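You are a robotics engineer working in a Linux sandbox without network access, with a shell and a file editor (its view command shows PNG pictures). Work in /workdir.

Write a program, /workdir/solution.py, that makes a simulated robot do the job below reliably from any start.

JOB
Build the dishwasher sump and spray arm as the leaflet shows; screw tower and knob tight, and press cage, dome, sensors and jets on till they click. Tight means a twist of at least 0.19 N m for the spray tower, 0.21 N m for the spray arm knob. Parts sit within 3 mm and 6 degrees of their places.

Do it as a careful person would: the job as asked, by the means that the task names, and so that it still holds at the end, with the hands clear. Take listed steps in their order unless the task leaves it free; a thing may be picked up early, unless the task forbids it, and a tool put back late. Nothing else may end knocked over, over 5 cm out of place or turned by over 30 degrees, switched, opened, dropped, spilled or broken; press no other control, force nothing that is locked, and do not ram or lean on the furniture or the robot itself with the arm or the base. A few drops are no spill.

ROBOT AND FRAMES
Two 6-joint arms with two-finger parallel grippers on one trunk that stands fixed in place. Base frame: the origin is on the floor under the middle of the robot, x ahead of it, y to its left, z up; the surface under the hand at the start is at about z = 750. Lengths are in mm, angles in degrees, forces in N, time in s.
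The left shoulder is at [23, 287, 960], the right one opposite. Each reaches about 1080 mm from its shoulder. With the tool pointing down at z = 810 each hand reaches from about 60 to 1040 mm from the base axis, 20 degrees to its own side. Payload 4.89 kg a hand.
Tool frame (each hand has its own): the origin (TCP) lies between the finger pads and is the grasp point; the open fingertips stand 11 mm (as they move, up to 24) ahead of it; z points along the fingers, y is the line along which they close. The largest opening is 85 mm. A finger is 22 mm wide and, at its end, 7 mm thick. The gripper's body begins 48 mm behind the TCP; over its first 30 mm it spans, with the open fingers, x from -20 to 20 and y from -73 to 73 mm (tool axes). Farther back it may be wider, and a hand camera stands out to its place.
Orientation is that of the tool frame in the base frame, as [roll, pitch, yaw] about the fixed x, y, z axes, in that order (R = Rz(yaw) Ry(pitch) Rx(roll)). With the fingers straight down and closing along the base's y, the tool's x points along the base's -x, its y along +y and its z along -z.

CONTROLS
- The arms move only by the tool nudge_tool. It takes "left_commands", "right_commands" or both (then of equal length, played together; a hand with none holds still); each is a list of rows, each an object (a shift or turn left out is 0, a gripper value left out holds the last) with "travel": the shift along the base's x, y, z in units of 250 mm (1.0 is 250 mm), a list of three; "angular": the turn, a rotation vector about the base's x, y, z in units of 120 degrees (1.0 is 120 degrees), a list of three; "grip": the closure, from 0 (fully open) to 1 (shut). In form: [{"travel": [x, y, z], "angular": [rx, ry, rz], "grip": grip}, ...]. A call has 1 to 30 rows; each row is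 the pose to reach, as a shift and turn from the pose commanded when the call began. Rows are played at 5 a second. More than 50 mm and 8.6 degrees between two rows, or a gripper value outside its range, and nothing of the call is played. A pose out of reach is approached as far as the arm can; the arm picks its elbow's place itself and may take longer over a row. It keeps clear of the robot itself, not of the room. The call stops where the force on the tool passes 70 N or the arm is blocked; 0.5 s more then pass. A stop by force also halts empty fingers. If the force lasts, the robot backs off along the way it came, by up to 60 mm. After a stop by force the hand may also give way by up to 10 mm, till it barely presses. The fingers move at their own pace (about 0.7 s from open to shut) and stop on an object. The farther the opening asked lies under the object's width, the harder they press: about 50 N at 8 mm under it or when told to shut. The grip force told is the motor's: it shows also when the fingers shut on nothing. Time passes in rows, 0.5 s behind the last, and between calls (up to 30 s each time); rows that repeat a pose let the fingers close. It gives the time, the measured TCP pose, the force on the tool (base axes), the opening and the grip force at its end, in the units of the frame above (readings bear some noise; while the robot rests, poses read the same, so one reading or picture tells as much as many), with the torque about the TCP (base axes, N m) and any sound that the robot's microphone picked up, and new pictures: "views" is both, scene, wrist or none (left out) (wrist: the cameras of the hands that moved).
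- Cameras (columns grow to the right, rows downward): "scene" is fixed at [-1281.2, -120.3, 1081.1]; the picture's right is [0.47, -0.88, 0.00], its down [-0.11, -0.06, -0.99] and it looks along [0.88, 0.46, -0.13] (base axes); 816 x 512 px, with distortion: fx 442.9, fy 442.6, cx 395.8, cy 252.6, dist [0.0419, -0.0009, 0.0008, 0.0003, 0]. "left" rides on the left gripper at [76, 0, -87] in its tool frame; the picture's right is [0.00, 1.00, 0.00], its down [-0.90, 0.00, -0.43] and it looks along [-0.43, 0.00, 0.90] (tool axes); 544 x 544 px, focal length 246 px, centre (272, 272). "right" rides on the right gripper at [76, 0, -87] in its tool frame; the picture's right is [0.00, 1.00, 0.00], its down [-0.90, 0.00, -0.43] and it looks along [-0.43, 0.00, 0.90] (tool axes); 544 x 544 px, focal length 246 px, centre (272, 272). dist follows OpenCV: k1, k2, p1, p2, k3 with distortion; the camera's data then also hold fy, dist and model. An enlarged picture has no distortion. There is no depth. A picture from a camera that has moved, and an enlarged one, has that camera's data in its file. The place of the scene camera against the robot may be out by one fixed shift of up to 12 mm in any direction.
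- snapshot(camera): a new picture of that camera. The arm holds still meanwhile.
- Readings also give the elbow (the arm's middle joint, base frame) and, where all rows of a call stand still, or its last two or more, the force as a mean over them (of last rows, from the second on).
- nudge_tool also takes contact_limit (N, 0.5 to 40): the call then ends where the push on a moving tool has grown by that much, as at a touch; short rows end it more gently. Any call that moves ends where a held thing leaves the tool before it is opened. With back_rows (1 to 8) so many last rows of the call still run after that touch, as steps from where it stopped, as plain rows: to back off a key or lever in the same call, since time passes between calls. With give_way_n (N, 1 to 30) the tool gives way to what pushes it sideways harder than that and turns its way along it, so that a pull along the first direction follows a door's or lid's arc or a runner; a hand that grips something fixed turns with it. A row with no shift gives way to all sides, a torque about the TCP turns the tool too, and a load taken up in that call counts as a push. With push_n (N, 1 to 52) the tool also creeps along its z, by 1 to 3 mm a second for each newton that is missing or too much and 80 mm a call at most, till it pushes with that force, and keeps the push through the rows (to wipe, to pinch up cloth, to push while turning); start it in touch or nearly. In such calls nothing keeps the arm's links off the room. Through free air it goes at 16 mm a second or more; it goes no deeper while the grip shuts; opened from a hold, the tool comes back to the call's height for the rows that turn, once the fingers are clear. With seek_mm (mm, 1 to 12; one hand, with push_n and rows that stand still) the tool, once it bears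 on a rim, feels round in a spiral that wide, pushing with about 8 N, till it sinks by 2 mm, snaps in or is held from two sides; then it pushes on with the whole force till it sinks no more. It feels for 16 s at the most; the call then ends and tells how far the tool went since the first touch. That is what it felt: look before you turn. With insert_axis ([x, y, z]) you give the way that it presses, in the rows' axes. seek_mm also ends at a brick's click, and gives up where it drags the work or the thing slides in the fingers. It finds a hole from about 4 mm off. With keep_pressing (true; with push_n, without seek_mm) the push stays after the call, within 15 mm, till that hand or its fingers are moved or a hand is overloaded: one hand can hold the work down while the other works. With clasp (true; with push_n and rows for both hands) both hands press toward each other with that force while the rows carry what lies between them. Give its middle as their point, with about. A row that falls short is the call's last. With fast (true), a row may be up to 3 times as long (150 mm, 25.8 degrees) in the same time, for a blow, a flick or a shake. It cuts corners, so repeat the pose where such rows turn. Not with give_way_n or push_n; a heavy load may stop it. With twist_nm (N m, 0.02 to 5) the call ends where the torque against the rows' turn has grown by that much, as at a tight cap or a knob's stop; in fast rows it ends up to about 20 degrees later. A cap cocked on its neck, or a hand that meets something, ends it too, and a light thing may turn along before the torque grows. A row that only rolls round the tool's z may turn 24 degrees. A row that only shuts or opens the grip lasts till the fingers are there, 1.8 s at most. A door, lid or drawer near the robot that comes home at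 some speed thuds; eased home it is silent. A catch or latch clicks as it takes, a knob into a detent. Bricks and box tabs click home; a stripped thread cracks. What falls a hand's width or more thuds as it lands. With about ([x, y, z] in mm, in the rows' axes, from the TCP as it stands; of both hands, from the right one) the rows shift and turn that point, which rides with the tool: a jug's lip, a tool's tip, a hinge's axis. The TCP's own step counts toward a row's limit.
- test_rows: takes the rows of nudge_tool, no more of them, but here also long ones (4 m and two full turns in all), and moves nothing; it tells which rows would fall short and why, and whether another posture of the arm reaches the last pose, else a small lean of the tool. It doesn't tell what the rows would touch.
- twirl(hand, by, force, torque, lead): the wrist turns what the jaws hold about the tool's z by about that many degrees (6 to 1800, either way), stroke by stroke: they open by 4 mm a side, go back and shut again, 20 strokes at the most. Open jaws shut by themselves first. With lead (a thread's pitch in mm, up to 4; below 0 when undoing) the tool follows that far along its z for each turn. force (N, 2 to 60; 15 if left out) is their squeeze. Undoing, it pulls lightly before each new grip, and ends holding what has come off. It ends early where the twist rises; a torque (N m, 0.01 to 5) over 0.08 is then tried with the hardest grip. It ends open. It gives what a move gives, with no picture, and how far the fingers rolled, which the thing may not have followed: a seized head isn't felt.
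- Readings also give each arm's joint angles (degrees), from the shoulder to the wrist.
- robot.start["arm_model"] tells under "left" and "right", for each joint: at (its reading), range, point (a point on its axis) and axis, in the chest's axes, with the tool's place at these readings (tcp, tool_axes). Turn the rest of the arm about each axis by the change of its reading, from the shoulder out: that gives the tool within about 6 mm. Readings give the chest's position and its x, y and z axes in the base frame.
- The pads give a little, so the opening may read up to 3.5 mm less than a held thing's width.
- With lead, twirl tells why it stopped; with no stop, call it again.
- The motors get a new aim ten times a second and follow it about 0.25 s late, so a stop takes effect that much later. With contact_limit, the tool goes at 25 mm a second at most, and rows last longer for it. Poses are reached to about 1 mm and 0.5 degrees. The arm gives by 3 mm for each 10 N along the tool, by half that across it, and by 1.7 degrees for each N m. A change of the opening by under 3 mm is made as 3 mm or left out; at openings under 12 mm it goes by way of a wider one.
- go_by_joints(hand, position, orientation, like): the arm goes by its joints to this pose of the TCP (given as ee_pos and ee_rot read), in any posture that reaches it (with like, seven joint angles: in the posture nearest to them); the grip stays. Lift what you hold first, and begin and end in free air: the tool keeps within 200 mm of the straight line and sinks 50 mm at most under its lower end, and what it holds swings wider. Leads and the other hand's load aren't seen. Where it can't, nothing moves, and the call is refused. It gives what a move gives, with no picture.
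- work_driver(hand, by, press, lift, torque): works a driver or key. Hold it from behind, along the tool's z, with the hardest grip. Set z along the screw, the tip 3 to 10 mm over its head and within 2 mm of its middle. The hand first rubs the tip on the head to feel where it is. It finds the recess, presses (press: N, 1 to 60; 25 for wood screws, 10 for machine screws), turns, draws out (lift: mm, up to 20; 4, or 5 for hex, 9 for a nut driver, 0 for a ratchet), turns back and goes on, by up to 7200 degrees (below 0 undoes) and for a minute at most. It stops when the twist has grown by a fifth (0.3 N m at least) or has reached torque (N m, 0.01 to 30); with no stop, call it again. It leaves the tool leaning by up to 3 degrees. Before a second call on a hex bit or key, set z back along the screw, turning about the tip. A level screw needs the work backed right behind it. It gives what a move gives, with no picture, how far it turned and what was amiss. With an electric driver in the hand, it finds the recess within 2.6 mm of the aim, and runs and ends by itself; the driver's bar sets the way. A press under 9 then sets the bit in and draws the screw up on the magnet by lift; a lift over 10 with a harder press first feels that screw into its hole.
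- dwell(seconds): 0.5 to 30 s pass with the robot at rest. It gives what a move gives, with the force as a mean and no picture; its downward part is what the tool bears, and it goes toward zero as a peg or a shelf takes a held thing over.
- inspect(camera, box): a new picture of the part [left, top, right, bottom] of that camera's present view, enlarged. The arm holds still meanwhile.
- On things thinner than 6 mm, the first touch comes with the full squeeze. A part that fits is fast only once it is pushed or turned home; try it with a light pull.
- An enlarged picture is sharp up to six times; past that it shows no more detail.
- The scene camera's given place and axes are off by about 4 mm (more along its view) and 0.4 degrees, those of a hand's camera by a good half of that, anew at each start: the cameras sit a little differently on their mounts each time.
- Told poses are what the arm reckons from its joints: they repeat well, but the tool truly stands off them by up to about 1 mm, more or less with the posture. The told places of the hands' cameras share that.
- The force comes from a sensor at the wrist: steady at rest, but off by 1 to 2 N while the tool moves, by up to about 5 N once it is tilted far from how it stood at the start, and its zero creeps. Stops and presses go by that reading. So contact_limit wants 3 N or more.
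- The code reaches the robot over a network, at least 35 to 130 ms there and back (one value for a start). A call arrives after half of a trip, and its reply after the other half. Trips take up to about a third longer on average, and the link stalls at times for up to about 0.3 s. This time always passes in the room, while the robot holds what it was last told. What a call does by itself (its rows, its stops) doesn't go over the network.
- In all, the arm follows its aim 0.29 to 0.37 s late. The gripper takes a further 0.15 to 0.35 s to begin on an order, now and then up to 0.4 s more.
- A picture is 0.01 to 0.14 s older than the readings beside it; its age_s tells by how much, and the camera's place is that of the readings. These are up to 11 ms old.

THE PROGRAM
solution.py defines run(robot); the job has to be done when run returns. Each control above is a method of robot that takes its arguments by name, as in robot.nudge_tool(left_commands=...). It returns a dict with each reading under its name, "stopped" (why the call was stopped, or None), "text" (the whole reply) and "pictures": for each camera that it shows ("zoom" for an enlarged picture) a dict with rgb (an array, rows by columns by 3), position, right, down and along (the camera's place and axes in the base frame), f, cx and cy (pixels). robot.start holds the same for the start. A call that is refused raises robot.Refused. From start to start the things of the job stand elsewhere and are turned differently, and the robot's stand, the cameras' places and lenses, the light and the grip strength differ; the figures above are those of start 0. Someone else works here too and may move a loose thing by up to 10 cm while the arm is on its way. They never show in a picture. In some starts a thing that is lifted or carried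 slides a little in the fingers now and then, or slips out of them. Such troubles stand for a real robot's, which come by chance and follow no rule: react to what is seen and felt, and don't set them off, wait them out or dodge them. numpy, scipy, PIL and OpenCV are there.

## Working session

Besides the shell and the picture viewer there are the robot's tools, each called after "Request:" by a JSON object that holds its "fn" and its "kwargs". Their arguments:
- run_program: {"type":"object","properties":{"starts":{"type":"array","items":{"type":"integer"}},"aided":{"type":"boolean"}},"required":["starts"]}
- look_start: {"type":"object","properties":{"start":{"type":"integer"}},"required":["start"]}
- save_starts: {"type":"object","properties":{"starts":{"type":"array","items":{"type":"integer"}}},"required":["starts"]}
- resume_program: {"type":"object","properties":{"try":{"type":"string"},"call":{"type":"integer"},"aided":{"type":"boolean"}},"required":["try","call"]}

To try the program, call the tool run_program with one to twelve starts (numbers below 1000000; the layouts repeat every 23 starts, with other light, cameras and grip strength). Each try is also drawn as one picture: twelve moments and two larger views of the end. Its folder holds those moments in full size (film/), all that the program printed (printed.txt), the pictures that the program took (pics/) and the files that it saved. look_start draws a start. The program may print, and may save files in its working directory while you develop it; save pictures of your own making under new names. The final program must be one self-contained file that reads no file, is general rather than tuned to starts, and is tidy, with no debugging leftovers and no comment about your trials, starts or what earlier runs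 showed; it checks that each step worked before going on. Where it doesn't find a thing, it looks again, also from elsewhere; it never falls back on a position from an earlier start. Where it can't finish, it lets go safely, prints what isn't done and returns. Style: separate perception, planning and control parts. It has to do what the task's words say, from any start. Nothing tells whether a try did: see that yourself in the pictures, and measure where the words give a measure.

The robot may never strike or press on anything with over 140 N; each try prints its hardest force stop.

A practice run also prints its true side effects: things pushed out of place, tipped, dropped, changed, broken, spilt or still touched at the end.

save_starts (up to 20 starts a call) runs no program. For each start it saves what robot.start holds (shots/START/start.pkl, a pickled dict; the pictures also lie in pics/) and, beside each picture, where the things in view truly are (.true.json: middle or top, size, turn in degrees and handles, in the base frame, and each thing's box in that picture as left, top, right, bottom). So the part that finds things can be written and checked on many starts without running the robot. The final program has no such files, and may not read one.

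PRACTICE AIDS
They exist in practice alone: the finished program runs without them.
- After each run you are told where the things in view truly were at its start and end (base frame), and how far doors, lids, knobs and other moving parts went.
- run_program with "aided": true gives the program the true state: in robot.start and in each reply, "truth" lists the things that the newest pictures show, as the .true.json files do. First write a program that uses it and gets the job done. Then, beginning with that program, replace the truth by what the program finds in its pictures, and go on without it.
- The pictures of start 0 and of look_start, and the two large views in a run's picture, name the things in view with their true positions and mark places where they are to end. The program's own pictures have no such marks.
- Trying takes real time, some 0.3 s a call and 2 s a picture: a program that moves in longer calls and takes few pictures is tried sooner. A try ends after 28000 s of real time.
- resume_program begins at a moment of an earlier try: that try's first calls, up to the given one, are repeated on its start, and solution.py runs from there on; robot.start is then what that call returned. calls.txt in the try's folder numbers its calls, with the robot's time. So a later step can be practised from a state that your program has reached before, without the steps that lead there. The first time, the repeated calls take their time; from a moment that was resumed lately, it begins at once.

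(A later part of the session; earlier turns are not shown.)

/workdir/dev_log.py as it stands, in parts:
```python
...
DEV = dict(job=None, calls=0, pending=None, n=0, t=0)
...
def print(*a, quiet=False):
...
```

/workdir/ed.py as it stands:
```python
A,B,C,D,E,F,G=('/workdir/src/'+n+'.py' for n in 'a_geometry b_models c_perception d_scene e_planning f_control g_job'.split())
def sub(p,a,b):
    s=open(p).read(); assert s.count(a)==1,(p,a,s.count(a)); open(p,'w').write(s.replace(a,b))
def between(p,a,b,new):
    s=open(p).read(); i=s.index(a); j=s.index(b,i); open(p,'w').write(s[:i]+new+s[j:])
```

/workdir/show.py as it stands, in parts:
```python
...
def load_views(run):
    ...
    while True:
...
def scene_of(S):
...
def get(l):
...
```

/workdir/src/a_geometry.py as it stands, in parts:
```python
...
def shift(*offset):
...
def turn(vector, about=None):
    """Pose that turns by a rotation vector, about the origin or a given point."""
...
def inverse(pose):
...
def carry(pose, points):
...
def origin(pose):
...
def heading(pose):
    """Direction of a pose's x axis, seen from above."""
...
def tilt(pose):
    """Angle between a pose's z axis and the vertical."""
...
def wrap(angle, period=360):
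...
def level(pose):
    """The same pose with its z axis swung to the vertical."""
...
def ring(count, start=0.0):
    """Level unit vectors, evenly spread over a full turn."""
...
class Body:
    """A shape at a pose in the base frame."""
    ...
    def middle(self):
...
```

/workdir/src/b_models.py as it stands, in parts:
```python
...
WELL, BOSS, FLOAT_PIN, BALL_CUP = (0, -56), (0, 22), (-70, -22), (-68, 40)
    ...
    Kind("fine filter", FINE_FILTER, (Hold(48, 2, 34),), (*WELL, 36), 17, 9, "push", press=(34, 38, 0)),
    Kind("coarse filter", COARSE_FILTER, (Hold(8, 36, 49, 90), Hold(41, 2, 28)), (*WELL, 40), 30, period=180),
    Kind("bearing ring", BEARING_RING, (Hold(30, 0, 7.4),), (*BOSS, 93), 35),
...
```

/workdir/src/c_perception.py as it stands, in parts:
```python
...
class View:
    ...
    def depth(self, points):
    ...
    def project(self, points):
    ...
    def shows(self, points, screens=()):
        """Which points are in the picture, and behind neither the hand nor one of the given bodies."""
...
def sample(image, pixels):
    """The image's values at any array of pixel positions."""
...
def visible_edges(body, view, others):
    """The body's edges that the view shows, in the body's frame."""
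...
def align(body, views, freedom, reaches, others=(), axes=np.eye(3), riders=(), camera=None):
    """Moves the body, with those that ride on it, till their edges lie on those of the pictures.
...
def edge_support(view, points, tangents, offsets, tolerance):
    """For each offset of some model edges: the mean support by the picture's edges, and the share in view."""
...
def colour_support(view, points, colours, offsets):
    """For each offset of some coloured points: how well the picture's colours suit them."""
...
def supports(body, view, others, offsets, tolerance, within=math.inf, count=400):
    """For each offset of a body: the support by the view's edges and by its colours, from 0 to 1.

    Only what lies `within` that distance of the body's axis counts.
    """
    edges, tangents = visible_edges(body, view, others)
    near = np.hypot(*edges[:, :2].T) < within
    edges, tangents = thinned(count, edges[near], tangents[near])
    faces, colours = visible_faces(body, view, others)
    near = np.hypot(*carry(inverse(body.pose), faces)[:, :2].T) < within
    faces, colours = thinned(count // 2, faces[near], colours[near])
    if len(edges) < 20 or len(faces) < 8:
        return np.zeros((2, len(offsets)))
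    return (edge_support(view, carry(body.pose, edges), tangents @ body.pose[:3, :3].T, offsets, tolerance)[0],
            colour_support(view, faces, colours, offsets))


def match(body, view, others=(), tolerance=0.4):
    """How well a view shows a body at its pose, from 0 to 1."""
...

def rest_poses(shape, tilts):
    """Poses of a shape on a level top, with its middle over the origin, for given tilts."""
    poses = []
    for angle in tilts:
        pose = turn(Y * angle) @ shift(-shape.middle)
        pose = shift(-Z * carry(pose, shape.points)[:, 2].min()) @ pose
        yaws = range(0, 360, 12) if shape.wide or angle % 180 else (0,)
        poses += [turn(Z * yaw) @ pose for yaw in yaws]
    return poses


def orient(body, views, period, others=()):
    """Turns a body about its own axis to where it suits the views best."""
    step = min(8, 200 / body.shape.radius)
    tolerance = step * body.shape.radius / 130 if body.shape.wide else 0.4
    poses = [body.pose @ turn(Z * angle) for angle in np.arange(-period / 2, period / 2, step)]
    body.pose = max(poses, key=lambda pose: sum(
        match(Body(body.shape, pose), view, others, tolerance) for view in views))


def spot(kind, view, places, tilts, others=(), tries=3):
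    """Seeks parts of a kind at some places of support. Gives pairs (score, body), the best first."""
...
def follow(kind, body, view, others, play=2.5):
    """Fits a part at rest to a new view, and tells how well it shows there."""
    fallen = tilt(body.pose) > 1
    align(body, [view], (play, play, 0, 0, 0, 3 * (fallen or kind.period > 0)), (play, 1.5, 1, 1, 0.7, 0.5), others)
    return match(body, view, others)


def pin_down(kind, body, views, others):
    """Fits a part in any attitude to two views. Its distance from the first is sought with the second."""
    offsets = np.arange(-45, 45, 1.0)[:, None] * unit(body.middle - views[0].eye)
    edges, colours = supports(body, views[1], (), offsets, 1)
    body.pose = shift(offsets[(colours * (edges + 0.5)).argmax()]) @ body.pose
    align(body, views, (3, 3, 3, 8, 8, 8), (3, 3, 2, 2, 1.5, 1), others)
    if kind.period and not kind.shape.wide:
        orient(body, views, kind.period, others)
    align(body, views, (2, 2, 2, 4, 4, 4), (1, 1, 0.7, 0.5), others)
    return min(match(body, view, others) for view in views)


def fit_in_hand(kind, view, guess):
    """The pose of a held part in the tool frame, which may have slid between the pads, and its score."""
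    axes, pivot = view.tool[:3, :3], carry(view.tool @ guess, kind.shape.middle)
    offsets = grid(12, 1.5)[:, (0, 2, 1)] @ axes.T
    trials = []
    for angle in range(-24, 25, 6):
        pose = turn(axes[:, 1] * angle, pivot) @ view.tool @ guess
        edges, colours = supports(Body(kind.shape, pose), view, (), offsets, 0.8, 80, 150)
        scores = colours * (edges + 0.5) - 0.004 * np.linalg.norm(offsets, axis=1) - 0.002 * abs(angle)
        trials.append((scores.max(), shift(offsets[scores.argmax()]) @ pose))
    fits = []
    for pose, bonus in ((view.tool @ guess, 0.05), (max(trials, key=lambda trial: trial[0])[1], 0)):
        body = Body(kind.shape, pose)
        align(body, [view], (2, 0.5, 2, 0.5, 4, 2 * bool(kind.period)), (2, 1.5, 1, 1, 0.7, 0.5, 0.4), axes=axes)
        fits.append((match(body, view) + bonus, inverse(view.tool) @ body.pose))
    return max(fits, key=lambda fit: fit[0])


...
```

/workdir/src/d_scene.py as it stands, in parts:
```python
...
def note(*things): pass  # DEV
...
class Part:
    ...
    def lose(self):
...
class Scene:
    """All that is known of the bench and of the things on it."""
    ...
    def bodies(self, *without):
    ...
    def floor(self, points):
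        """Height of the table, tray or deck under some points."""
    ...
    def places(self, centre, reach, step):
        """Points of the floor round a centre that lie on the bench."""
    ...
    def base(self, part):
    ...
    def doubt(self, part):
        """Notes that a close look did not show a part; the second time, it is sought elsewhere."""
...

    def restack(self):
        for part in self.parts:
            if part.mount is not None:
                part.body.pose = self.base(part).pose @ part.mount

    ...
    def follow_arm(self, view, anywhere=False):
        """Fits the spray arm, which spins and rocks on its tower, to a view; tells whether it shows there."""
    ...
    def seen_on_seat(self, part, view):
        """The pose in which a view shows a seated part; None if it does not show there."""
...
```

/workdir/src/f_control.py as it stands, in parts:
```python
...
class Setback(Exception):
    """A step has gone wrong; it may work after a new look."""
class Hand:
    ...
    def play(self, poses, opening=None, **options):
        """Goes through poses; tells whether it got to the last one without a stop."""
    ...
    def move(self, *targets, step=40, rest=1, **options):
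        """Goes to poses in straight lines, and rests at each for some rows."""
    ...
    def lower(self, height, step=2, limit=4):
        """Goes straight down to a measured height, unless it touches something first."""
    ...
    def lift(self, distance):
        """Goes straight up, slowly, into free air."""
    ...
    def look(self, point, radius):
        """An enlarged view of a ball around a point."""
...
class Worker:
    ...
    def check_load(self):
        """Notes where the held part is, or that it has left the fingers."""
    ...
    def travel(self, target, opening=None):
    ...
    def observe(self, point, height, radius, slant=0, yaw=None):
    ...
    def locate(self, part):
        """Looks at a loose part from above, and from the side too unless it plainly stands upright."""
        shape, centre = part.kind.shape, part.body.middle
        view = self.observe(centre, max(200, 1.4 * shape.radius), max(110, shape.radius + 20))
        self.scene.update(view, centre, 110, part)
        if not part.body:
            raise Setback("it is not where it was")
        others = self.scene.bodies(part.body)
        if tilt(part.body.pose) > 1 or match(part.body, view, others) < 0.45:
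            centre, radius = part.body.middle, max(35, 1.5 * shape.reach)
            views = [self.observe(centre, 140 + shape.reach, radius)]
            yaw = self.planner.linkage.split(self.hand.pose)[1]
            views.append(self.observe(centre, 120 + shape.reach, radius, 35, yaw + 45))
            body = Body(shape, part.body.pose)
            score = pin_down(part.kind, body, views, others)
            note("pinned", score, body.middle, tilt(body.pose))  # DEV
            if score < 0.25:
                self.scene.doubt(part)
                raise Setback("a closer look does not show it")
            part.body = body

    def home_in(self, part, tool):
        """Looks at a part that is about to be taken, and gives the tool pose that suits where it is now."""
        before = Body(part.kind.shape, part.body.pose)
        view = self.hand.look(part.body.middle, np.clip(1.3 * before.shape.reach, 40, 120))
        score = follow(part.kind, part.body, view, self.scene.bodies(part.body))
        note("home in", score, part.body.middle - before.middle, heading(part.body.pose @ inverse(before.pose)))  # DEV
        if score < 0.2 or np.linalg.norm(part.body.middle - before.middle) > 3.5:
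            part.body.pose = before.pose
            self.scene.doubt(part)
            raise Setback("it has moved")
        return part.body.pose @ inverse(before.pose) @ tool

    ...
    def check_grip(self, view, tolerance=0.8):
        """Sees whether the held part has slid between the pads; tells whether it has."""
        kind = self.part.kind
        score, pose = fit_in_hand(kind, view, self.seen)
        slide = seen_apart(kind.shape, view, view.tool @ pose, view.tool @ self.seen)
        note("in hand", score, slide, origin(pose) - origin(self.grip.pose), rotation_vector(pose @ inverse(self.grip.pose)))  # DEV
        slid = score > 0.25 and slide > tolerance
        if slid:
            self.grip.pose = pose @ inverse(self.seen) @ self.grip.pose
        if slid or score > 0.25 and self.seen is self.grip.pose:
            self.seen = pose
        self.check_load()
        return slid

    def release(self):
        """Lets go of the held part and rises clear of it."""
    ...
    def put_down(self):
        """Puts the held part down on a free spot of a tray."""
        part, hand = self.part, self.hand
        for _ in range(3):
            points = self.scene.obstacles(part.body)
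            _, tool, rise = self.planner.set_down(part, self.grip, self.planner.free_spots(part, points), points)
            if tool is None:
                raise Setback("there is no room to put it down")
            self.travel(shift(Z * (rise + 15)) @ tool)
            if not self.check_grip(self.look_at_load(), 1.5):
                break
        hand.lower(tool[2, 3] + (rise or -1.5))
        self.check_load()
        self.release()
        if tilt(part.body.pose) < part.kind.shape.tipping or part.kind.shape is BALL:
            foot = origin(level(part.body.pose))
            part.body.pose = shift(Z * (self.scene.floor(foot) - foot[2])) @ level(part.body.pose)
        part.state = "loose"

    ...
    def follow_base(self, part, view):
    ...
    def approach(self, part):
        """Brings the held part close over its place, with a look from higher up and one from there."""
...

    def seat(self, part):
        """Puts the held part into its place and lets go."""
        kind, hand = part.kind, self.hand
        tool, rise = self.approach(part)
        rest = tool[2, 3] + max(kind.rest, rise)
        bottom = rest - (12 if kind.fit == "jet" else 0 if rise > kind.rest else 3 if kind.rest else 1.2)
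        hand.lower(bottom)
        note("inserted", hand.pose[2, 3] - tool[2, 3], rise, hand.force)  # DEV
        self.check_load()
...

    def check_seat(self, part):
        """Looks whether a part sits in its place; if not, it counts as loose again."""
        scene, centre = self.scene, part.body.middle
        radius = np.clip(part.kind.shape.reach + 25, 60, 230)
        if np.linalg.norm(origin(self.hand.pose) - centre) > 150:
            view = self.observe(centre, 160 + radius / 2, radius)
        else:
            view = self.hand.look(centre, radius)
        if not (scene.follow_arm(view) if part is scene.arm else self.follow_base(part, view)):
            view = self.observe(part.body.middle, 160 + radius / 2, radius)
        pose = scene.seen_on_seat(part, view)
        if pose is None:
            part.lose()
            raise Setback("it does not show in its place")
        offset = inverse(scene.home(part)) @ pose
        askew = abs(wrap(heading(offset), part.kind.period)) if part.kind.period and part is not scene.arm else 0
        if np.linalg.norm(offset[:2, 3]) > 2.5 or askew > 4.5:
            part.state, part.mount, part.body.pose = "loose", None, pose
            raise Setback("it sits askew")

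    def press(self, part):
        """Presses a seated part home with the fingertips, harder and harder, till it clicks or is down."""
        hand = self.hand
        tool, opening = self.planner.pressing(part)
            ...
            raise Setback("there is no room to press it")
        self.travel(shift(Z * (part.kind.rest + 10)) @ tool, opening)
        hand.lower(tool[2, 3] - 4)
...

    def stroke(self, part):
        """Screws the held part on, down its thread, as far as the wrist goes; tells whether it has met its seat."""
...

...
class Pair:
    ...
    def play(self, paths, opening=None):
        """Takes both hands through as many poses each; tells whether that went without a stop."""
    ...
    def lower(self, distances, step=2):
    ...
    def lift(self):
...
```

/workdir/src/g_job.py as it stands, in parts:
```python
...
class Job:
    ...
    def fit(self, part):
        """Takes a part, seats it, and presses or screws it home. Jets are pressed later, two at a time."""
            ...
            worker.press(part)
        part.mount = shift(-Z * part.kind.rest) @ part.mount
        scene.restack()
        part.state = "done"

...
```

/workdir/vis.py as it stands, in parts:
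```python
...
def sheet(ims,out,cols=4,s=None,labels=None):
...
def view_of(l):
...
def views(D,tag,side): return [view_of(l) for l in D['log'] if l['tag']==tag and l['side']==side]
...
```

```bash
cd /workdir && python3 - <<'E'
from ed import *
sub(B,'''(*WELL, 40), 30, period=180),''','''(*WELL, 40), 30, 0, "push",
         period=180, press=(49, 0, 0)),''')
between(F,'''    def seat(self, part):''','''    def check_seat(self, part):''','''    def insert(self, kind, home, rest):
        """Lowers the held part toward a height over its home, feeling for its guide if need be; gives the height."""
        hand = self.hand
        bottom = home + rest - (12 if kind.fit == "jet" else 0 if rest > kind.rest else 3 if kind.rest else 1.2)
        highest = home + max(rest + 2.5, (kind.entry - 4) * (kind.fit == "push"))
        hand.lower(bottom)
        note("inserted", hand.pose[2, 3] - home, rest, hand.force)  # DEV
        self.check_load()
        if hand.pose[2, 3] > home + rest + 2.5:
            hand.lower(home + rest - 1, 1, 10)
            note("pushed", hand.pose[2, 3] - home, hand.force)  # DEV
            self.check_load()
        if hand.pose[2, 3] > highest:
            hand.play([hand.aim] * 2, push_n=10, seek_mm=3, insert_axis=[0, 0, -1])
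            note("sought", hand.pose[2, 3] - home, hand.force)  # DEV
            hand.move(shift(Z * 0.3 * max(0, hand.force[2])) @ hand.aim)
            hand.aim = hand.pose
            hand.lower(min(bottom, hand.pose[2, 3] - 1))
            self.check_load()
        if hand.pose[2, 3] > highest:
            hand.lift(kind.entry + 15)
            self.check_load()
            raise Setback("it does not go into its place")
        return hand.pose[2, 3] - home

    def seat(self, part):
        """Puts the held part into its place and lets go."""
        kind = part.kind
        tool, rise = self.approach(part)
        height = self.insert(kind, tool[2, 3], max(kind.rest, rise))
        pose = inverse(self.scene.base(part).pose) @ part.body.pose
        part.mount = shift(part.place) @ shift(Z * (height if kind.fit == "push" else kind.rest)) @ turn(Z * heading(pose))
        part.state = "seated"
        if kind.fit == "screw":
            self.stroke(part)
        self.release()
        self.scene.restack()

''')
between(F,'''        self.travel(shift(Z * (part.kind.rest + 10)) @ tool, opening)''','''    def stroke(self, part):''','''        rest = max(0, part.mount[2, 3] - part.place[2])
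        self.travel(shift(Z * (rest + 10)) @ tool, opening)
        hand.lower(tool[2, 3] - 4)
        for force in (25, 40, 52):
            hand.play([hand.aim] * 7, push_n=force)
            height = hand.pose[2, 3] - tool[2, 3]
            note("pressed", force, height, hand.force, hand.clicks)  # DEV
            home = hand.clicks > 0 if part.kind.fit == "click" else height < (0.5 if force < 40 else 1.5)
            if home or not -5 < height < rest + 5:
                break
        hand.lift(45)
        if not home or abs(height) > 3:
            raise Setback("it has not gone home")

''')
sub(G,'''        part.mount = shift(-Z * part.kind.rest) @ part.mount
''','''        part.mount[2, 3] = part.place[2]
''')
E
awk '/^== bearing/{f=1} f' runs/030_start95/notes.txt | cut -c1-130 | head -24; echo; grep -nE "gone|found|pinned|looking again" runs/030_start95/notes.txt | sed -n 18,60p | cut -c1-120
```

```text
== bearing ring call 543 t 1191.7 cpu 246
  [549 p133] pinned 0.32 [ 379.9 -177.6  756.5] 173.66
  [549 p133] grip bearing ring inf None
bearing ring: there is no room for the fingers; looking again
  [556 p136] pinned 0.33 [ 380.3 -177.4  756.4] 171.83
  [556 p136] grip bearing ring inf None
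bearing ring: there is no room for the fingers; looking again
  [563 p139] pinned 0.33 [ 380.5 -177.4  755.9] 170.84
  [563 p139] grip bearing ring inf None
bearing ring: there is no room for the fingers; looking again
  [570 p142] pinned 0.33 [ 380.4 -177.3  756.5] 171.53
  [570 p142] grip bearing ring inf None
bearing ring: there is no room for the fingers; looking again
  [577 p145] pinned 0.35 [ 380.2 -177.5  756.1] 171.60
  [577 p145] grip bearing ring inf None
bearing ring: there is no room for the fingers; looking again
  [584 p148] pinned 0.33 [ 380.4 -177.3  756.3] 171.48
  [584 p148] grip bearing ring inf None
bearing ring: there is no room for the fingers; looking again
  [591 p151] pinned 0.35 [ 380.3 -177.7  756.1] 170.81
  [591 p151] grip bearing ring inf None
bearing ring: there is no room for the fingers; looking again
  [598 p154] pinned 0.33 [ 380.2 -177.3  756.8] 171.56
  [598 p154] grip bearing ring inf None

23:  [32 p11] found heat sensor 0.18 [ 477.4 -350.2  759.5] 89.21
81:  [157 p42] pinned 0.11 [ 478.1 -352.8  756.1] 92.62
82:heat sensor: a closer look does not show it; looking again
83:  [164 p45] pinned 0.14 [ 477.8 -353.   757. ] 88.27
84:heat sensor: a closer look does not show it; looking again
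85:  [181 p51] found fine filter 0.60 [ 479.8 -254.4  775.5] 0.00
86:  [181 p51] found coarse filter 0.76 [ 422.2 -312.5  783. ] 0.00
87:  [183 p52] found tower 0.68 [ 538.3 -196.2  798. ] 0.00
88:  [185 p53] found turbidity sensor 0.72 [350.4 -97.9 766. ] 0.00
89:  [185 p53] found diverter disc 0.81 [ 314.6 -192.1  769. ] 0.00
90:  [185 p53] found bearing ring 0.84 [ 376.  -177.1  762.5] 0.00
91:  [185 p53] found knob 0.78 [ 398.  -223.   766.5] 0.00
92:  [189 p55] found spray arm 0.62 [ 721.3 -140.1  761. ] 0.00
93:  [195 p57] found screen 0.81 [839.9 116.7 765.5] 0.00
94:  [197 p58] found orange jet 0.73 [719.3 107.1 766. ] 0.00
95:  [197 p58] found orange jet 0.68 [700.7 249.2 758. ] 0.00
96:  [197 p58] found blue jet 0.80 [764.6 156.7 766. ] 0.00
97:  [199 p59] found blue jet 0.84 [827.8 264.4 766. ] 0.00
98:  [205 p61] found heat sensor 0.40 [ 473.4 -353.4  759.5] 90.30
99:  [211 p64] pinned 0.55 [ 473.7 -354.6  758.7] 90.75
106:  [231 p69] gone bearing ring
107:  [231 p69] found bearing ring 0.17 [ 382.2 -176.7  762.5] 180.00
108:  [235 p71] pinned 0.52 [ 452.4 -153.6  766.5] 90.41
209:  [458 p114] gone coarse filter
210:  [458 p114] found coarse filter 0.72 [ 410.5 -287.   783. ] 0.00
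226:fine filter: it has not gone home; looking again
246:coarse filter: it does not go into its place; looking again
257:  [549 p133] pinned 0.32 [ 379.9 -177.6  756.5] 173.66
259:bearing ring: there is no room for the fingers; looking again
260:  [556 p136] pinned 0.33 [ 380.3 -177.4  756.4] 171.83
262:bearing ring: there is no room for the fingers; looking again
263:  [563 p139] pinned 0.33 [ 380.5 -177.4  755.9] 170.84
265:bearing ring: there is no room for the fingers; looking again
266:  [570 p142] pinned 0.33 [ 380.4 -177.3  756.5] 171.53
268:bearing ring: there is no room for the fingers; looking again
269:  [577 p145] pinned 0.35 [ 380.2 -177.5  756.1] 171.60
271:bearing ring: there is no room for the fingers; looking again
272:  [584 p148] pinned 0.33 [ 380.4 -177.3  756.3] 171.48
274:bearing ring: there is no room for the fingers; looking again
275:  [591 p151] pinned 0.35 [ 380.3 -177.7  756.1] 170.81
277:bearing ring: there is no room for the fingers; looking again
278:  [598 p154] pinned 0.33 [ 380.2 -177.3  756.8] 171.56
280:bearing ring: there is no room for the fingers; looking again
```

```bash
cd /workdir && export OMP_NUM_THREADS=1; cat t21.py | head -20; cat > t29.py <<'E'
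from show import *
import sys
ims=[];labs=[]
def crop(v,b,r=30):
    c=v.project(b); s=int(r*v.focal/v.depth(b)); x,y=c.astype(int)
    im=cv2.copyMakeBorder(v.rgb,s,s,s,s,0)[y:y+2*s,x:x+2*s]; return cv2.resize(im,(250,250),interpolation=cv2.INTER_CUBIC)[::-1,::-1,::-1].copy()
V=load_views('030_start95')
for n in (69,131,132,133): v,sc=get(V[n]); ims.append(crop(v,np.array([376,-177,762.5]))); labs.append(n)
for n in (11,40,41,42,61,63,64,71): v,sc=get(V[n]); ims.append(crop(v,np.array([474,-354,759.]))); labs.append(n)
sheet(ims,'tmp/o.png',6,250,labs)
E
timeout 100 python3 t29.py; grep -nE "gone|found|pinned|looking again|grip heat" runs/030_start103/notes.txt | sed -n 17,50p | cut -c1-140
```

```text
"""t21.py RUN name n... : crops round a part, raw and overlay"""
from show import *
V=load_views(sys.argv[1]); A=[];B=[]
ns=list(map(int,sys.argv[3:]))
for n in ns:
    v,sc=get(V[n]); c=[p.body for p in sc.parts if p.kind.name==sys.argv[2] and p.body]; b=min(c,key=lambda b:np.linalg.norm(v.project(b.middle)-272))
    c=v.project(b.middle); h=1.35*b.shape.reach*v.focal/v.depth(b.middle); s=370/(2*h)
    M=np.array([[-s,0,185+s*c[0]],[0,-s,185+s*c[1]]]); im=cv2.warpAffine(v.rgb[...,::-1],M,(370,370),flags=cv2.INTER_CUBIC); A.append(im.copy())
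    p,t=visible_edges(b,v,sc.bodies(b))
    for u,w in v.project(carry(b.pose,p))@M[:,:2].T+M[:,2]: cv2.circle(im,(int(u*16),int(w*16)),14,(255,0,255),-1,cv2.LINE_AA,4)
    B.append(im); print(n,np.round(supports(b,v,sc.bodies(b),np.zeros((1,3)),0.4),2).ravel())
sheet(A+B,'tmp/o.png',len(A),370,ns*2)
22:  [32 p11] found heat sensor 0.26 [369.8  14.5 767.3] 84.61
23:  [32 p11] found tower 0.55 [502.8 -49.9 778.3] 110.50
85:  [165 p43] pinned 0.59 [370.7  14.2 766.4] 89.88
86:  [165 p43] grip heat sensor 27.66 (32.02 -92.27 0.00 [ 8.  12.  20.3])
92:  [186 p50] pinned 0.52 [347.2 -94.1 766.4] 89.66
93:  [186 p50] grip heat sensor 22.58 (30 41.85 15.00 [-16.8  -0.   16.7])
99:  [208 p55] gone coarse filter
100:  [208 p55] found coarse filter 0.22 [ 438.4 -150.8  786.7] 106.65
101:  [212 p57] pinned 0.56 [346.3 -92.4 766.2] 89.78
102:  [212 p57] grip heat sensor 20.02 (30 -47.83 0.00 [-16.7  -0.   18. ])
108:  [235 p64] pinned 0.56 [346.1 -92.5 766.2] 89.94
109:  [235 p64] grip heat sensor 20.00 (30 -47.98 0.00 [-16.7  -0.   17.9])
115:heat sensor: it does not come to stand upright; looking again
116:  [259 p71] pinned 0.55 [346.3 -92.2 766.4] 89.84
117:  [259 p71] grip heat sensor 20.01 (30 -47.89 0.00 [-16.7   0.   17.8])
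123:  [282 p78] pinned 0.55 [346.5 -92.3 765.8] 89.92
124:  [282 p78] grip heat sensor 20.01 (30 -47.73 0.00 [-16.7   0.   18.3])
130:  [301 p85] pinned 0.55 [345.7 -91.6 766.5] 89.76
131:  [301 p85] grip heat sensor 20.02 (30 -48.16 0.00 [-16.7  -0.   17.7])
137:  [324 p92] pinned 0.55 [346.  -93.  765.9] 90.00
138:  [324 p92] grip heat sensor 20.00 (30 -48.13 0.00 [-16.7   0.   18.2])
144:heat sensor: it does not come to stand upright; looking again
145:  [348 p99] pinned 0.55 [345.7 -91.4 766.7] 89.78
146:  [348 p99] grip heat sensor 20.02 (30 -47.59 0.00 [-16.7   0.   17.7])
152:  [371 p106] pinned 0.54 [345.9 -93.5 766.9] 89.55
153:  [371 p106] grip heat sensor 20.03 (30 -47.77 0.00 [-16.7   0.   17.7])
159:  [390 p113] pinned 0.55 [346.7 -93.6 766.2] 89.95
160:  [390 p113] grip heat sensor 20.00 (30 -48.09 0.00 [-16.7  -0.   18. ])
166:  [413 p120] pinned 0.55 [346.4 -92.5 766.1] 89.92
167:  [413 p120] grip heat sensor 20.01 (30 -47.67 0.00 [-16.7   0.   18. ])
173:heat sensor: it does not come to stand upright; looking again
174:  [434 p127] pinned 0.54 [346.5 -92.9 765.7] 89.81
175:  [434 p127] grip heat sensor 20.01 (30 -48.13 0.00 [-16.7   0.   18.5])
181:  [457 p134] pinned 0.54 [345.3 -92.6 766.2] 89.81
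```

View /workdir/tmp/o.png

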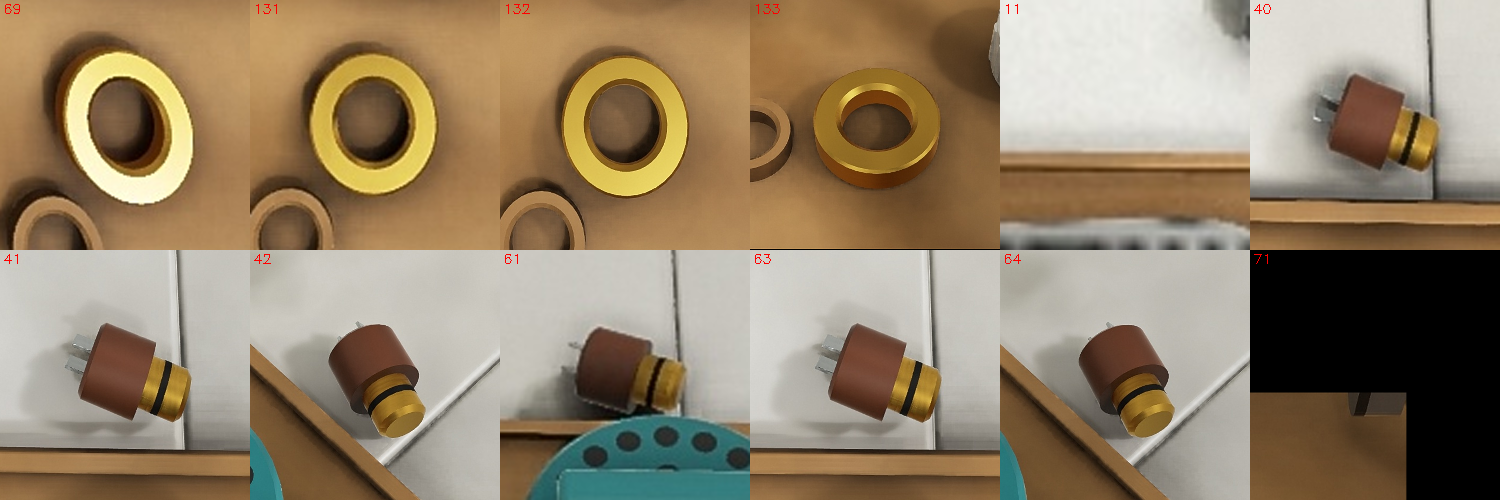

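```bash
cd /workdir && export OMP_NUM_THREADS=1; for s in 106 111; do awk '/^== turb/{f=1} /^== tower/{f=0} f' runs/030_start$s/notes.txt | grep -E "==|seated|looking|inserted" | cut -c1-100; done; python3 - <<'E'
from show import *
V=load_views('030_start95'); v,sc=get(V[69])
p=v.project(np.array([376,-177,766.])+12.5*ring(12)); l=np.log(sample(v.smooth,p)/v.camera.grey+0.06)
print(np.round(np.column_stack([l[:,0]-l[:,1],l[:,2]-l[:,1],l.mean(1)]).T,2))
E
```

```text
== turbidity sensor call 252 t 482.1 cpu 88
turbidity sensor: it slipped out of the fingers; looking again
  [313 p88] inserted 2.20 0 [ 0.1  0.5 -0.1]
  [316 p89] seated 0.71 [0.1 0.2 0. ] 0.95
== screen call 322 t 610.2 cpu 101
screen: it slipped out of the fingers; looking again
  [368 p100] inserted 0.60 0 [ 0.  -0.4  1. ]
  [371 p101] seated 0.53 [0.2 0.5 0. ] -0.03
== diverter disc call 371 t 698.8 cpu 110
  [395 p107] inserted 0.90 0.27 [-0.8  1.   0.4]
  [398 p108] seated 0.75 [ 0.3 -0.3  0. ] -43.99
diverter disc: it sits askew; looking again
  [420 p114] inserted 13.10 0 [ 0.9  1.8 -0.7]
  [424 p115] seated 0.78 [ 0.1 -0.1  0. ] 100.11
diverter disc: it sits askew; looking again
  [449 p121] inserted -0.10 0 [-0.6  0.6  1.8]
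  [452 p122] seated 0.72 [-0.3  0.1  0. ] -51.97
diverter disc: it sits askew; looking again
  [477 p128] inserted 0.70 0.07 [-0.2  0.5 -0.4]
  [480 p129] seated 0.74 [0.1 0.1 0. ] -1.88
== turbidity sensor call 213 t 387.6 cpu 74
  [235 p61] inserted 1.80 0 [-0.5 -0.1  1.3]
  [238 p62] seated 0.71 [0.  0.2 0. ] 6.58
turbidity sensor: it sits askew; looking again
  [261 p68] inserted 2.50 0 [-0.5  0.1  0.7]
  [264 p69] seated 0.71 [0.1 0.1 0. ] -0.87
== screen call 271 t 471.0 cpu 78
  [300 p75] inserted 0.30 0 [0.7 0.1 1.1]
  [303 p76] seated 0.51 [ 0.1 -0.   0. ] 0.35
== diverter disc call 303 t 523.3 cpu 79
  [323 p82] inserted 14.40 0.19 [-0.1 -0.4 -0.3]
  [327 p83] seated 0.77 [-0.2  0.5  0. ] 4.80
diverter disc: it sits askew; looking again
  [349 p89] inserted -0.20 0 [-0.8 -0.5  3.1]
  [352 p90] seated 0.77 [0.1 0.  0. ] -1.49
[[ 0.06  0.07  0.04  0.04  0.03  0.05  0.05  0.08  0.09  0.09  0.09  0.08]
 [-0.38 -0.28 -0.2  -0.15 -0.14 -0.14 -0.22 -0.32 -0.45 -0.56 -0.54 -0.51]
 [ 0.32  0.37  0.4   0.43  0.44  0.43  0.39  0.34  0.28  0.23  0.23  0.25]]
```

```bash
cd /workdir && export OMP_NUM_THREADS=1; python3 t21.py 030_start106 "diverter disc" 104 108 115 129; cp tmp/o.png tmp/o1.png; python3 t21.py 030_start111 "turbidity sensor" 58 61 62 69; python3 - <<'E'
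from show import *
a=cv2.imread('tmp/o1.png'); b=cv2.imread('tmp/o.png'); cv2.imwrite('tmp/o.png',cv2.resize(np.vstack([a,b]),None,fx=.8,fy=.8,interpolation=cv2.INTER_AREA))
for run,name,ns in (('030_start106','diverter disc',(104,107,108,114,115,122,129)),('030_start111','turbidity sensor',(57,58,61,62,69)),('030_start111','diverter disc',(82,83,90))):
    V=load_views(run)
    for n in ns:
        T={t['name']:t for t in V[n]['truth']}; sc=scene_of(V[n]['state']); p=[p for p in sc.parts if p.kind.name==name][0]
        print(n,name,T.get(name,{}).get('yaw'),T.get('sump housing',{}).get('yaw'),round(heading(p.body.pose),1) if p.body else None,end=' | ')
    print()
E
```

```text
104 [0.77 0.66]
108 [0.87 0.85]
115 [0.86 0.91]
129 [0.79 0.93]
58 [0.82 0.75]
61 [0.68 0.89]
62 [0.74 0.94]
69 [0.74 0.95]
104 diverter disc 0.0 -133.0 -0.3 | 107 diverter disc -133.0 -133.0 -133.1 | 108 diverter disc -133.0 -133.0 -176.7 | 114 diverter disc -88.0 -133.0 -132.9 | 115 diverter disc -84.0 -133.0 -32.8 | 122 diverter disc 175.0 -133.0 174.7 | 129 diverter disc -134.0 -133.0 -133.0 | 
57 turbidity sensor -135.0 -135.0 46.0 | 58 turbidity sensor -135.0 -135.0 46.3 | 61 turbidity sensor -127.0 -135.0 45.1 | 62 turbidity sensor -128.0 -135.0 51.4 | 69 turbidity sensor -134.0 -135.0 45.5 | 
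82 diverter disc -135.0 -135.0 -134.8 | 83 diverter disc -136.0 -135.0 -129.8 | 90 diverter disc -136.0 -135.0 -134.9 | 
```

View /workdir/tmp/o.png

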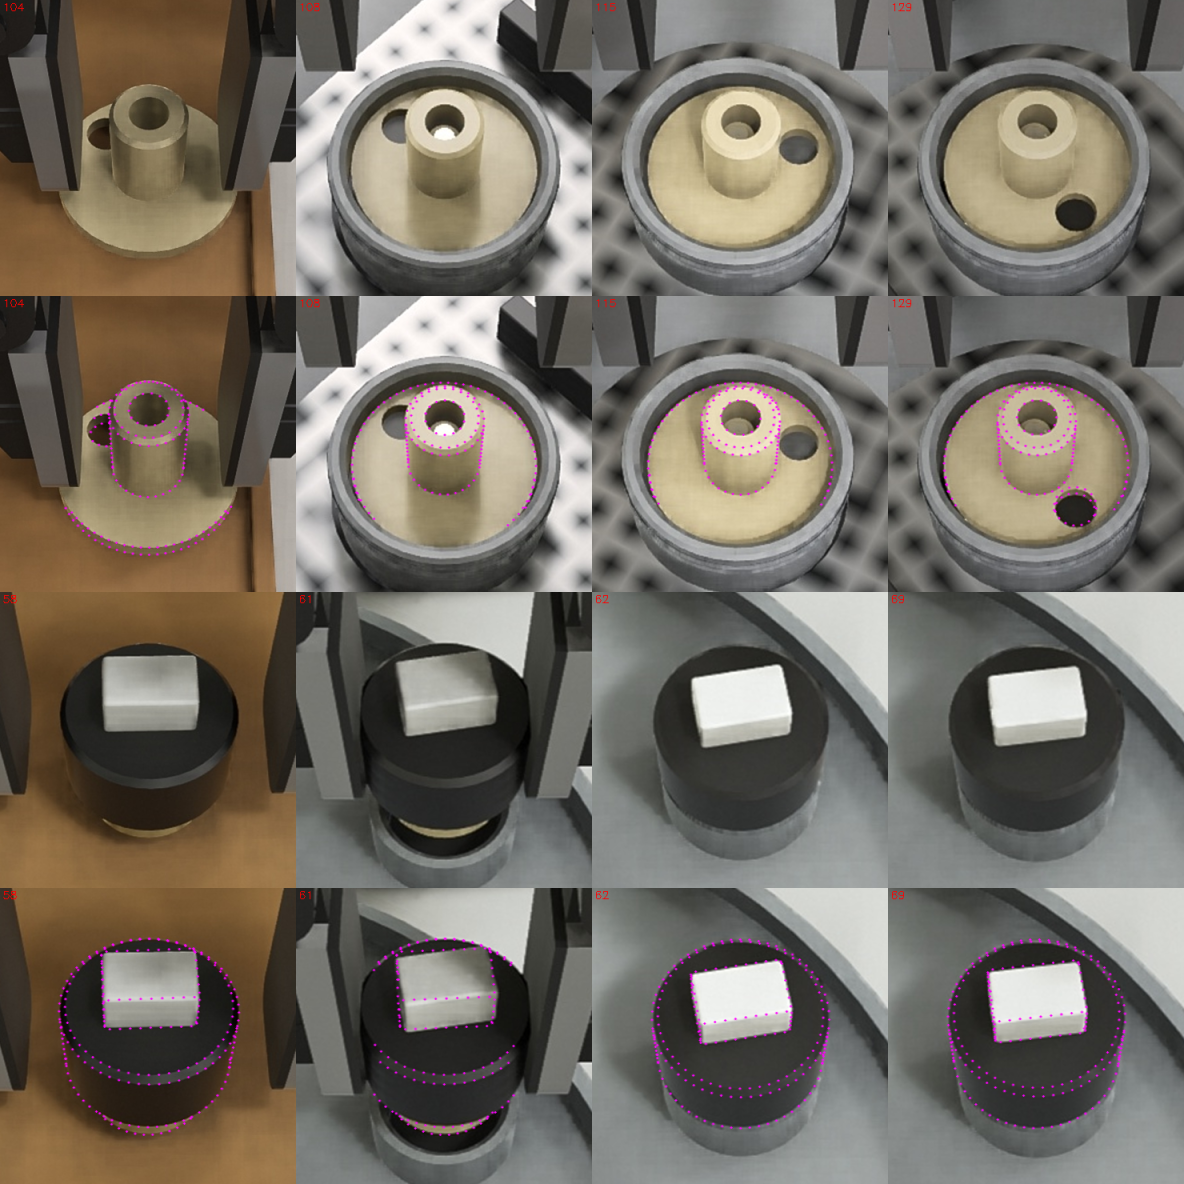

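```bash
cd /workdir && python3 - <<'E'
from ed import *
sub(C,'''def rest_poses(shape, tilts):''','''def presence(body, view, others=()):
    """Like `match`, for a part that is known to be there: where its edges fit well, glare may spoil its colour."""
    edges, colours = supports(body, view, others, np.zeros((1, 3)), 0.4)[:, 0] * np.ones(2)
    return float(edges * max(colours, min(0.6, 4 * (edges - 0.45))))


def evidence(body, view, others, tolerance):
    """The support by a view's edges summed over a body's edges, so that hiding some of them gains nothing."""
    edges, tangents = visible_edges(body, view, others)
    if len(edges) < 20:
        return 0
    support, _ = edge_support(view, carry(body.pose, edges), tangents @ body.pose[:3, :3].T, np.zeros((1, 3)), tolerance)
    return len(edges) * (support[0] - 0.2)


def rest_poses(shape, tilts):'''.replace("[:, 0] * np.ones(2)","[:, 0]"))
sub(C,'''        return np.zeros((2, len(offsets)))
    return (edge_support(view, carry(body.pose, edges), tangents @ body.pose[:3, :3].T, offsets, tolerance)[0],
            colour_support(view, faces, colours, offsets))''','''        return np.zeros((2, len(offsets)))
    return np.array([edge_support(view, carry(body.pose, edges), tangents @ body.pose[:3, :3].T, offsets, tolerance)[0],
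                     colour_support(view, faces, colours, offsets)])''')
sub(C,'''    body.pose = max(poses, key=lambda pose: sum(
        match(Body(body.shape, pose), view, others, tolerance) for view in views))''','''    score = match if body.shape.wide else evidence
    body.pose = max(poses, key=lambda pose: sum(score(Body(body.shape, pose), view, others, tolerance) for view in views))''')
sub(C,'''    return match(body, view, others)


def pin_down''','''    return presence(body, view, others)


def pin_down''')
sub(C,'''    return min(match(body, view, others) for view in views)


def fit_in_hand''','''    return min(presence(body, view, others) for view in views)


def fit_in_hand''')
sub(C,'(2, 0.5, 2, 0.5, 4, 2 * bool(kind.period))','(2, 0.5, 2, 0.5, 4, 5 * bool(kind.period))')
sub(C,'fits.append((match(body, view) + bonus','fits.append((presence(body, view) + bonus')
sub(D,'''    def restack(self):''','''    def examine(self, part, views):
        """Finds out from two close views how a part stands or lies; tells whether they show it."""
        kind, others = part.kind, self.bodies(part.body)
        guesses = [Body(kind.shape, part.body.pose)]
        for tilts in (self.UPRIGHT, self.FALLEN)[:2 - kind.shape.wide]:
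            guesses += [body for _, body in spot(kind, views[0], self.places(part.body.middle, 16, 2), tilts, others)]
        fits = []
        for body in guesses:
            score = pin_down(kind, body, views, others)
            foot = origin(level(body.pose))
            if tilt(body.pose) < 6 and abs(foot[2] - self.floor(foot)) < 3:
                self.stand(body)
                align(body, views, (2, 2, 0, 0, 0, 3 * bool(kind.period)), (1.5, 1, 0.7, 0.5), others)
                score += 0.08
            fits.append((score, body))
        score, body = max(fits, key=lambda fit: fit[0])
        note("examined", score, body.middle, tilt(body.pose), [fit[0] for fit in fits])  # DEV
        if score > 0.27:
            part.body = body
        return score > 0.27

    def stand(self, body):
        """Sets a body upright on the floor under it."""
        foot = origin(level(body.pose))
        body.pose = shift(Z * (self.floor(foot) - foot[2])) @ level(body.pose)

    def restack(self):''')
between(F,'''            body = Body(shape, part.body.pose)
            score = pin_down''','''    def home_in(''','''            if not self.scene.examine(part, views):
                self.scene.doubt(part)
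                raise Setback("a closer look does not show it")

''')
sub(F,'''            foot = origin(level(part.body.pose))
            part.body.pose = shift(Z * (self.scene.floor(foot) - foot[2])) @ level(part.body.pose)
''','''            self.scene.stand(part.body)
''')
E
cat > t30.py <<'E'
"""orient / in-hand yaw vs truth on logged views"""
from show import *
import sys
NAMES={'diverter disc':'diverter disc','turbidity sensor':'turbidity sensor','heat sensor':'heat sensor','coarse filter':'coarse filter'}
for run in sys.argv[1:]:
    V=load_views(run); out={}
    for n,l in V.items():
        S=l['state']; T={t['name']:t for t in l['truth'] or []}; sc=scene_of(S)
        for i,p in enumerate(sc.parts):
            nm=p.kind.name
            if nm not in NAMES or nm not in T or not p.body or T[nm]['tilt']>5 or p.state=='done' or tilt(p.body.pose)>12: continue
            if np.linalg.norm((origin(l['tool'])-p.body.middle)[:2])>(12 if p.state!='loose' else 90) or np.linalg.norm((p.body.middle-T[nm]['centre'])[:2])>4: continue
            if not isinstance(l['pic'].get('rgb'),np.ndarray): get(l)
            v=view_of(l)
            if not v.shows(p.body.middle[None])[0] or v.depth(p.body.middle)>230: continue
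            if p.state=='held':
                s,pose=fit_in_hand(p.kind,v,inverse(v.tool)@p.body.pose); h=heading(v.tool@pose); tag='H'
            else:
                b=Body(p.kind.shape,p.body.pose); o=sc.bodies(p.body); orient(b,[v],p.kind.period,o); s=follow(p.kind,b,v,o,1.5); h=heading(b.pose); tag=p.state[0]
            out.setdefault(nm,[]).append(f"{tag}{n}:{wrap(h-T[nm]['yaw'],p.kind.period):.0f}")
    for k,x in out.items(): print(run[-3:],k[:6],' '.join(x))
E
export OMP_NUM_THREADS=1 OPENBLAS_NUM_THREADS=1; (timeout 550 python3 t30.py 030_start106 030_start97 > tmp/a.txt 2>&1 &) ; timeout 550 python3 t30.py 030_start111 030_start104 030_start95; sleep 5; cat tmp/a.txt
```

```text
111 heat s l49:-1 l50:-3 l51:-3 H52:-0 H53:0 H54:-1 s55:-2
111 coarse l49:2 l77:-0 l106:-0 l107:0 l108:-0 H109:-0 H110:0 H111:-0
111 divert l52:-3 l77:2 l78:1 l79:3 H80:0 H81:0 H82:-0 l83:0 l84:-0 l85:-1 l86:4 H87:1 H88:0 H89:-0
111 turbid l56:5 l57:-0 l58:-0 H59:1 H60:1 H61:-4 l62:-1 l63:4 l64:-1 l65:-3 H66:-1 H67:-1 H68:-0 s69:-1
104 heat s l54:-0 l55:-0 l56:-1 H57:1 H58:0 H59:0 s60:-0
104 turbid l61:3 l62:-0 l63:-0 H64:0 H65:1 H66:1 s67:0
104 divert l61:-2 l75:-1 l76:-0 l77:1 H78:0 H79:-0 H80:0
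104 coarse l61:1 l97:0 l98:0 l99:0 H100:0 H101:0 H102:-0
t95 divert l53:-2 l99:1 l100:0 l101:-2 H102:-0 H103:-0 H104:-0
t95 coarse l61:5 l122:-0 l123:-0 l124:-0 H125:-0 H126:-0 H127:-0 H128:-0 H129:-0
t95 heat s l76:-2 l77:-1 l78:-2 H79:-0 H80:-0 H81:-1 H82:-0 H83:-1 s84:-2
t95 turbid l85:-5 l86:2 l87:2 H88:1 H89:1 H90:1 s91:1
106 coarse l41:4 l48:-14 l50:-4 l83:0 l145:-0 l146:-0 l147:-0 H148:-1 H149:-1 H150:-1
106 heat s l47:0 l48:-0 l64:2 l65:3 l66:-1 H67:-0 H68:-0 H69:-0 s70:-1
106 turbid l71:4 l72:-0 l73:-1 H74:-0 l83:2 l84:-2 l85:-2 H86:-1 H87:1 H88:1 s89:-0
106 divert l71:-5 l102:2 l103:-2 l104:-2 H105:0 H106:0 H107:-0 l108:0 l109:-0 l110:-0 l111:1 H112:-44 H113:-44 H114:-44 l115:-0 l116:-1 l117:-0 l118:-0 H119:52 H120:51 H121:51 l122:-1 l123:1 l124:2 l125:2 H126:0 H127:0 H128:0
t97 turbid l40:2 l61:-5 l62:2 l63:-1 H64:1 H65:0 H66:1 s67:2
t97 coarse l47:6 l54:1 l97:0 l98:-0 l99:0 H100:-1 H101:-0 H102:0
t97 heat s l54:-3 l55:-1 l56:-1 H57:-0 H58:-0 H59:0 s60:-2
t97 divert l75:-1 l76:1 l77:-3 H78:1 H79:-0 H80:0
```

```bash
cd /workdir && python3 - <<'E'
from ed import *
sub(F,'''        if slid or score > 0.25 and self.seen is self.grip.pose:
            self.seen = pose
''','''        if slid or score > 0.25 and self.seen is self.grip.pose:
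            self.seen = pose
        spin = heading(inverse(self.grip.pose) @ pose)
        if kind.period and score > 0.25 and abs(spin) > 2:
            self.grip.pose, self.seen = self.grip.pose @ turn(Z * spin), pose
''')
between(F,'''        """Looks whether a part sits in its place''','''        if pose is None:
            part.lose()''','''        """Looks whether a part sits in its place; if not, it counts as loose again."""
        scene, pose = self.scene, None
        radius = np.clip(part.kind.shape.reach + 25, 60, 230)
        for slant, yaw in ((0, 0), (10, -40), (30, 50)):
            if yaw or np.linalg.norm(origin(self.hand.pose) - part.body.middle) > 150:
                view = self.observe(part.body.middle, 150 + radius / 2, radius, slant, scene.forward + yaw)
            else:
                view = self.hand.look(part.body.middle, radius)
            if scene.follow_arm(view, bool(yaw)) if part is scene.arm else self.follow_base(part, view):
                pose = scene.seen_on_seat(part, view)
            if pose is not None:
                break
''')
E
cat t17.py; export OMP_NUM_THREADS=1 OPENBLAS_NUM_THREADS=1; cat > t31.py <<'E'
from show import *
import d_scene,time
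d_scene.note=lambda *a: print(*[np.round(x,2) if not isinstance(x,str) else x for x in a])
for run,name,pairs in (('030_start95','bearing ring',[(132,133)]),('030_start95','heat sensor',[(41,42),(63,64)]),('030_start103','heat sensor',[(42,43)])):
    V=load_views(run)
    for a,b in pairs:
        va,sc=get(V[a]); vb,_=get(V[b]); p=[p for p in sc.parts if p.kind.name==name][0]; t=time.time(); sc.examine(p,[va,vb]); print(time.time()-t,[t['centre'] for t in V[b]['truth'] if name in t['name']])
E
timeout 300 python3 t31.py; python3 show.py 030_start103 55
```

```text
from vis import *
from e_planning import *
import e_planning,time,sys
def load(s):
    D=pickle.load(open(f'tmp/scene{s}.pkl','rb')); sc=Scene(Body(HOUSING,D['H'])); sc.wall=D['wall']
    sc.trays={k:Body(TRAY,p) for k,p in D['trays'].items()}
    sc.holders=[Body(HOLDERS[k][0],p) for k,p in zip(('right','left'),D['holders'])]
    for p,q in zip(sc.parts,D['parts']): p.body=None if q is None else Body(p.kind.shape,q)
    sc.back=max(sc.back,carry(inverse(sc.frame),sc.arm.body.middle)[1]+LEAFLET_GAP)
    S=pickle.load(open(f'shots/{s%23}/start.pkl','rb')); chest=shift(S['chest position']); chest[:3,:3]=np.array(S['chest axes']).T
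    return sc,{k:Planner(sc,Linkage(S['arm_model'][k],chest),nominal()) for k in SIDES}
def desc(pl,T):
    lean,yaw=pl.linkage.split(T); return f'y{wrap(yaw-pl.scene.forward):.0f} l{lean@-ring(1,yaw+90)[0]:.0f}'
def job(s,verbose=False):
    sc,P=load(s); out=[]; log=[]
    e_planning.note=lambda *a: (log.append(a),)
    def take(p,seat):
        pl=P[sc.side_of(p.body.middle)]; t0=time.time()
        v=pl.viewpoint(p.body.middle,200,50); r=seat and p.upright and pl.best_grip(p,True) or pl.best_grip(p,False); t=time.time()-t0
        if not r or v is None: out.append(f'{s} {p.kind.name} NO PLAN view {v is not None} t{t:.0f} tilt {tilt(p.body.pose):.0f} at {carry(inverse(sc.frame),p.body.middle).round()}'); return True
        T,g=r; c=log[-1][2]; pts=sc.obstacles(p.body)
        _,U,rise=pl.seat(p,g,pts,5) if g.direct else pl.set_down(p,g,pl.free_spots(p,pts),pts)
        if verbose or c>8 or t>10 or not g.direct: out.append(f'{s} {p.kind.name[:6]} t{t:.0f} c{c:.0f} tilt{tilt(p.body.pose):.0f} {desc(pl,T)} p{(g.opening-g.width)/2:.0f} w{g.width:.0f} > {desc(pl,U)} r{rise:.1f} tilt{tilt(U@g.pose):.0f}')
        if g.direct: return True
        p.body.pose=U@g.pose
        if tilt(p.body.pose)<20: p.body.pose=level(p.body.pose)
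    for p in sc.parts:
        if p is sc.arm:
            for o in (sc.knob,*sc.jets):
                if o.body and np.hypot(*(sc.overhang(o)-o.body.middle)[:,:2].T).min()<32: take(o,False)
        for k in range(4):
            if not p.body: out.append(f'{s} {p.kind.name} missing'); break
            if take(p,True): break
        p.mount=shift(p.place)@turn(Z*p.kind.lead); p.state='done'; p.body=Body(p.kind.shape,sc.home(p))
        if p is sc.knob: sc.arm.mount=shift(sc.arm.place); sc.restack()
    return '\n'.join(out)
if __name__=='__main__':
    from multiprocessing import Pool
    cv2.setNumThreads(0)
    if len(sys.argv)==2: print(job(int(sys.argv[1]),True))
    else: print('\n'.join(x for x in Pool(2).map(job,list(map(int,sys.argv[1:])) or range(92,115),1) if x))
examined 0.78 [ 375.9  -177.46  762.48] 0.0 [0.41 0.78 0.   0.15 0.58 0.34 0.08]
1.6298680305480957 [[377.0, -178.0, 762.0]]
examined 0.54 [ 473.77 -354.55  758.68] 90.83 [0.07 0.13 0.17 0.02 0.53 0.54 0.16]
6.302738189697266 [[472.0, -356.0, 759.0]]
examined 0.54 [ 473.65 -354.6   758.65] 91.39 [0.54 0.12 0.03 0.01 0.54 0.54 0.05]
6.516631841659546 [[472.0, -356.0, 759.0]]
examined 0.57 [370.66  14.21 766.43] 89.82 [0.57 0.09 0.08 0.11 0.57 0.56 0.14]
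5.893761157989502 [[373.0, 13.0, 767.0]]
```

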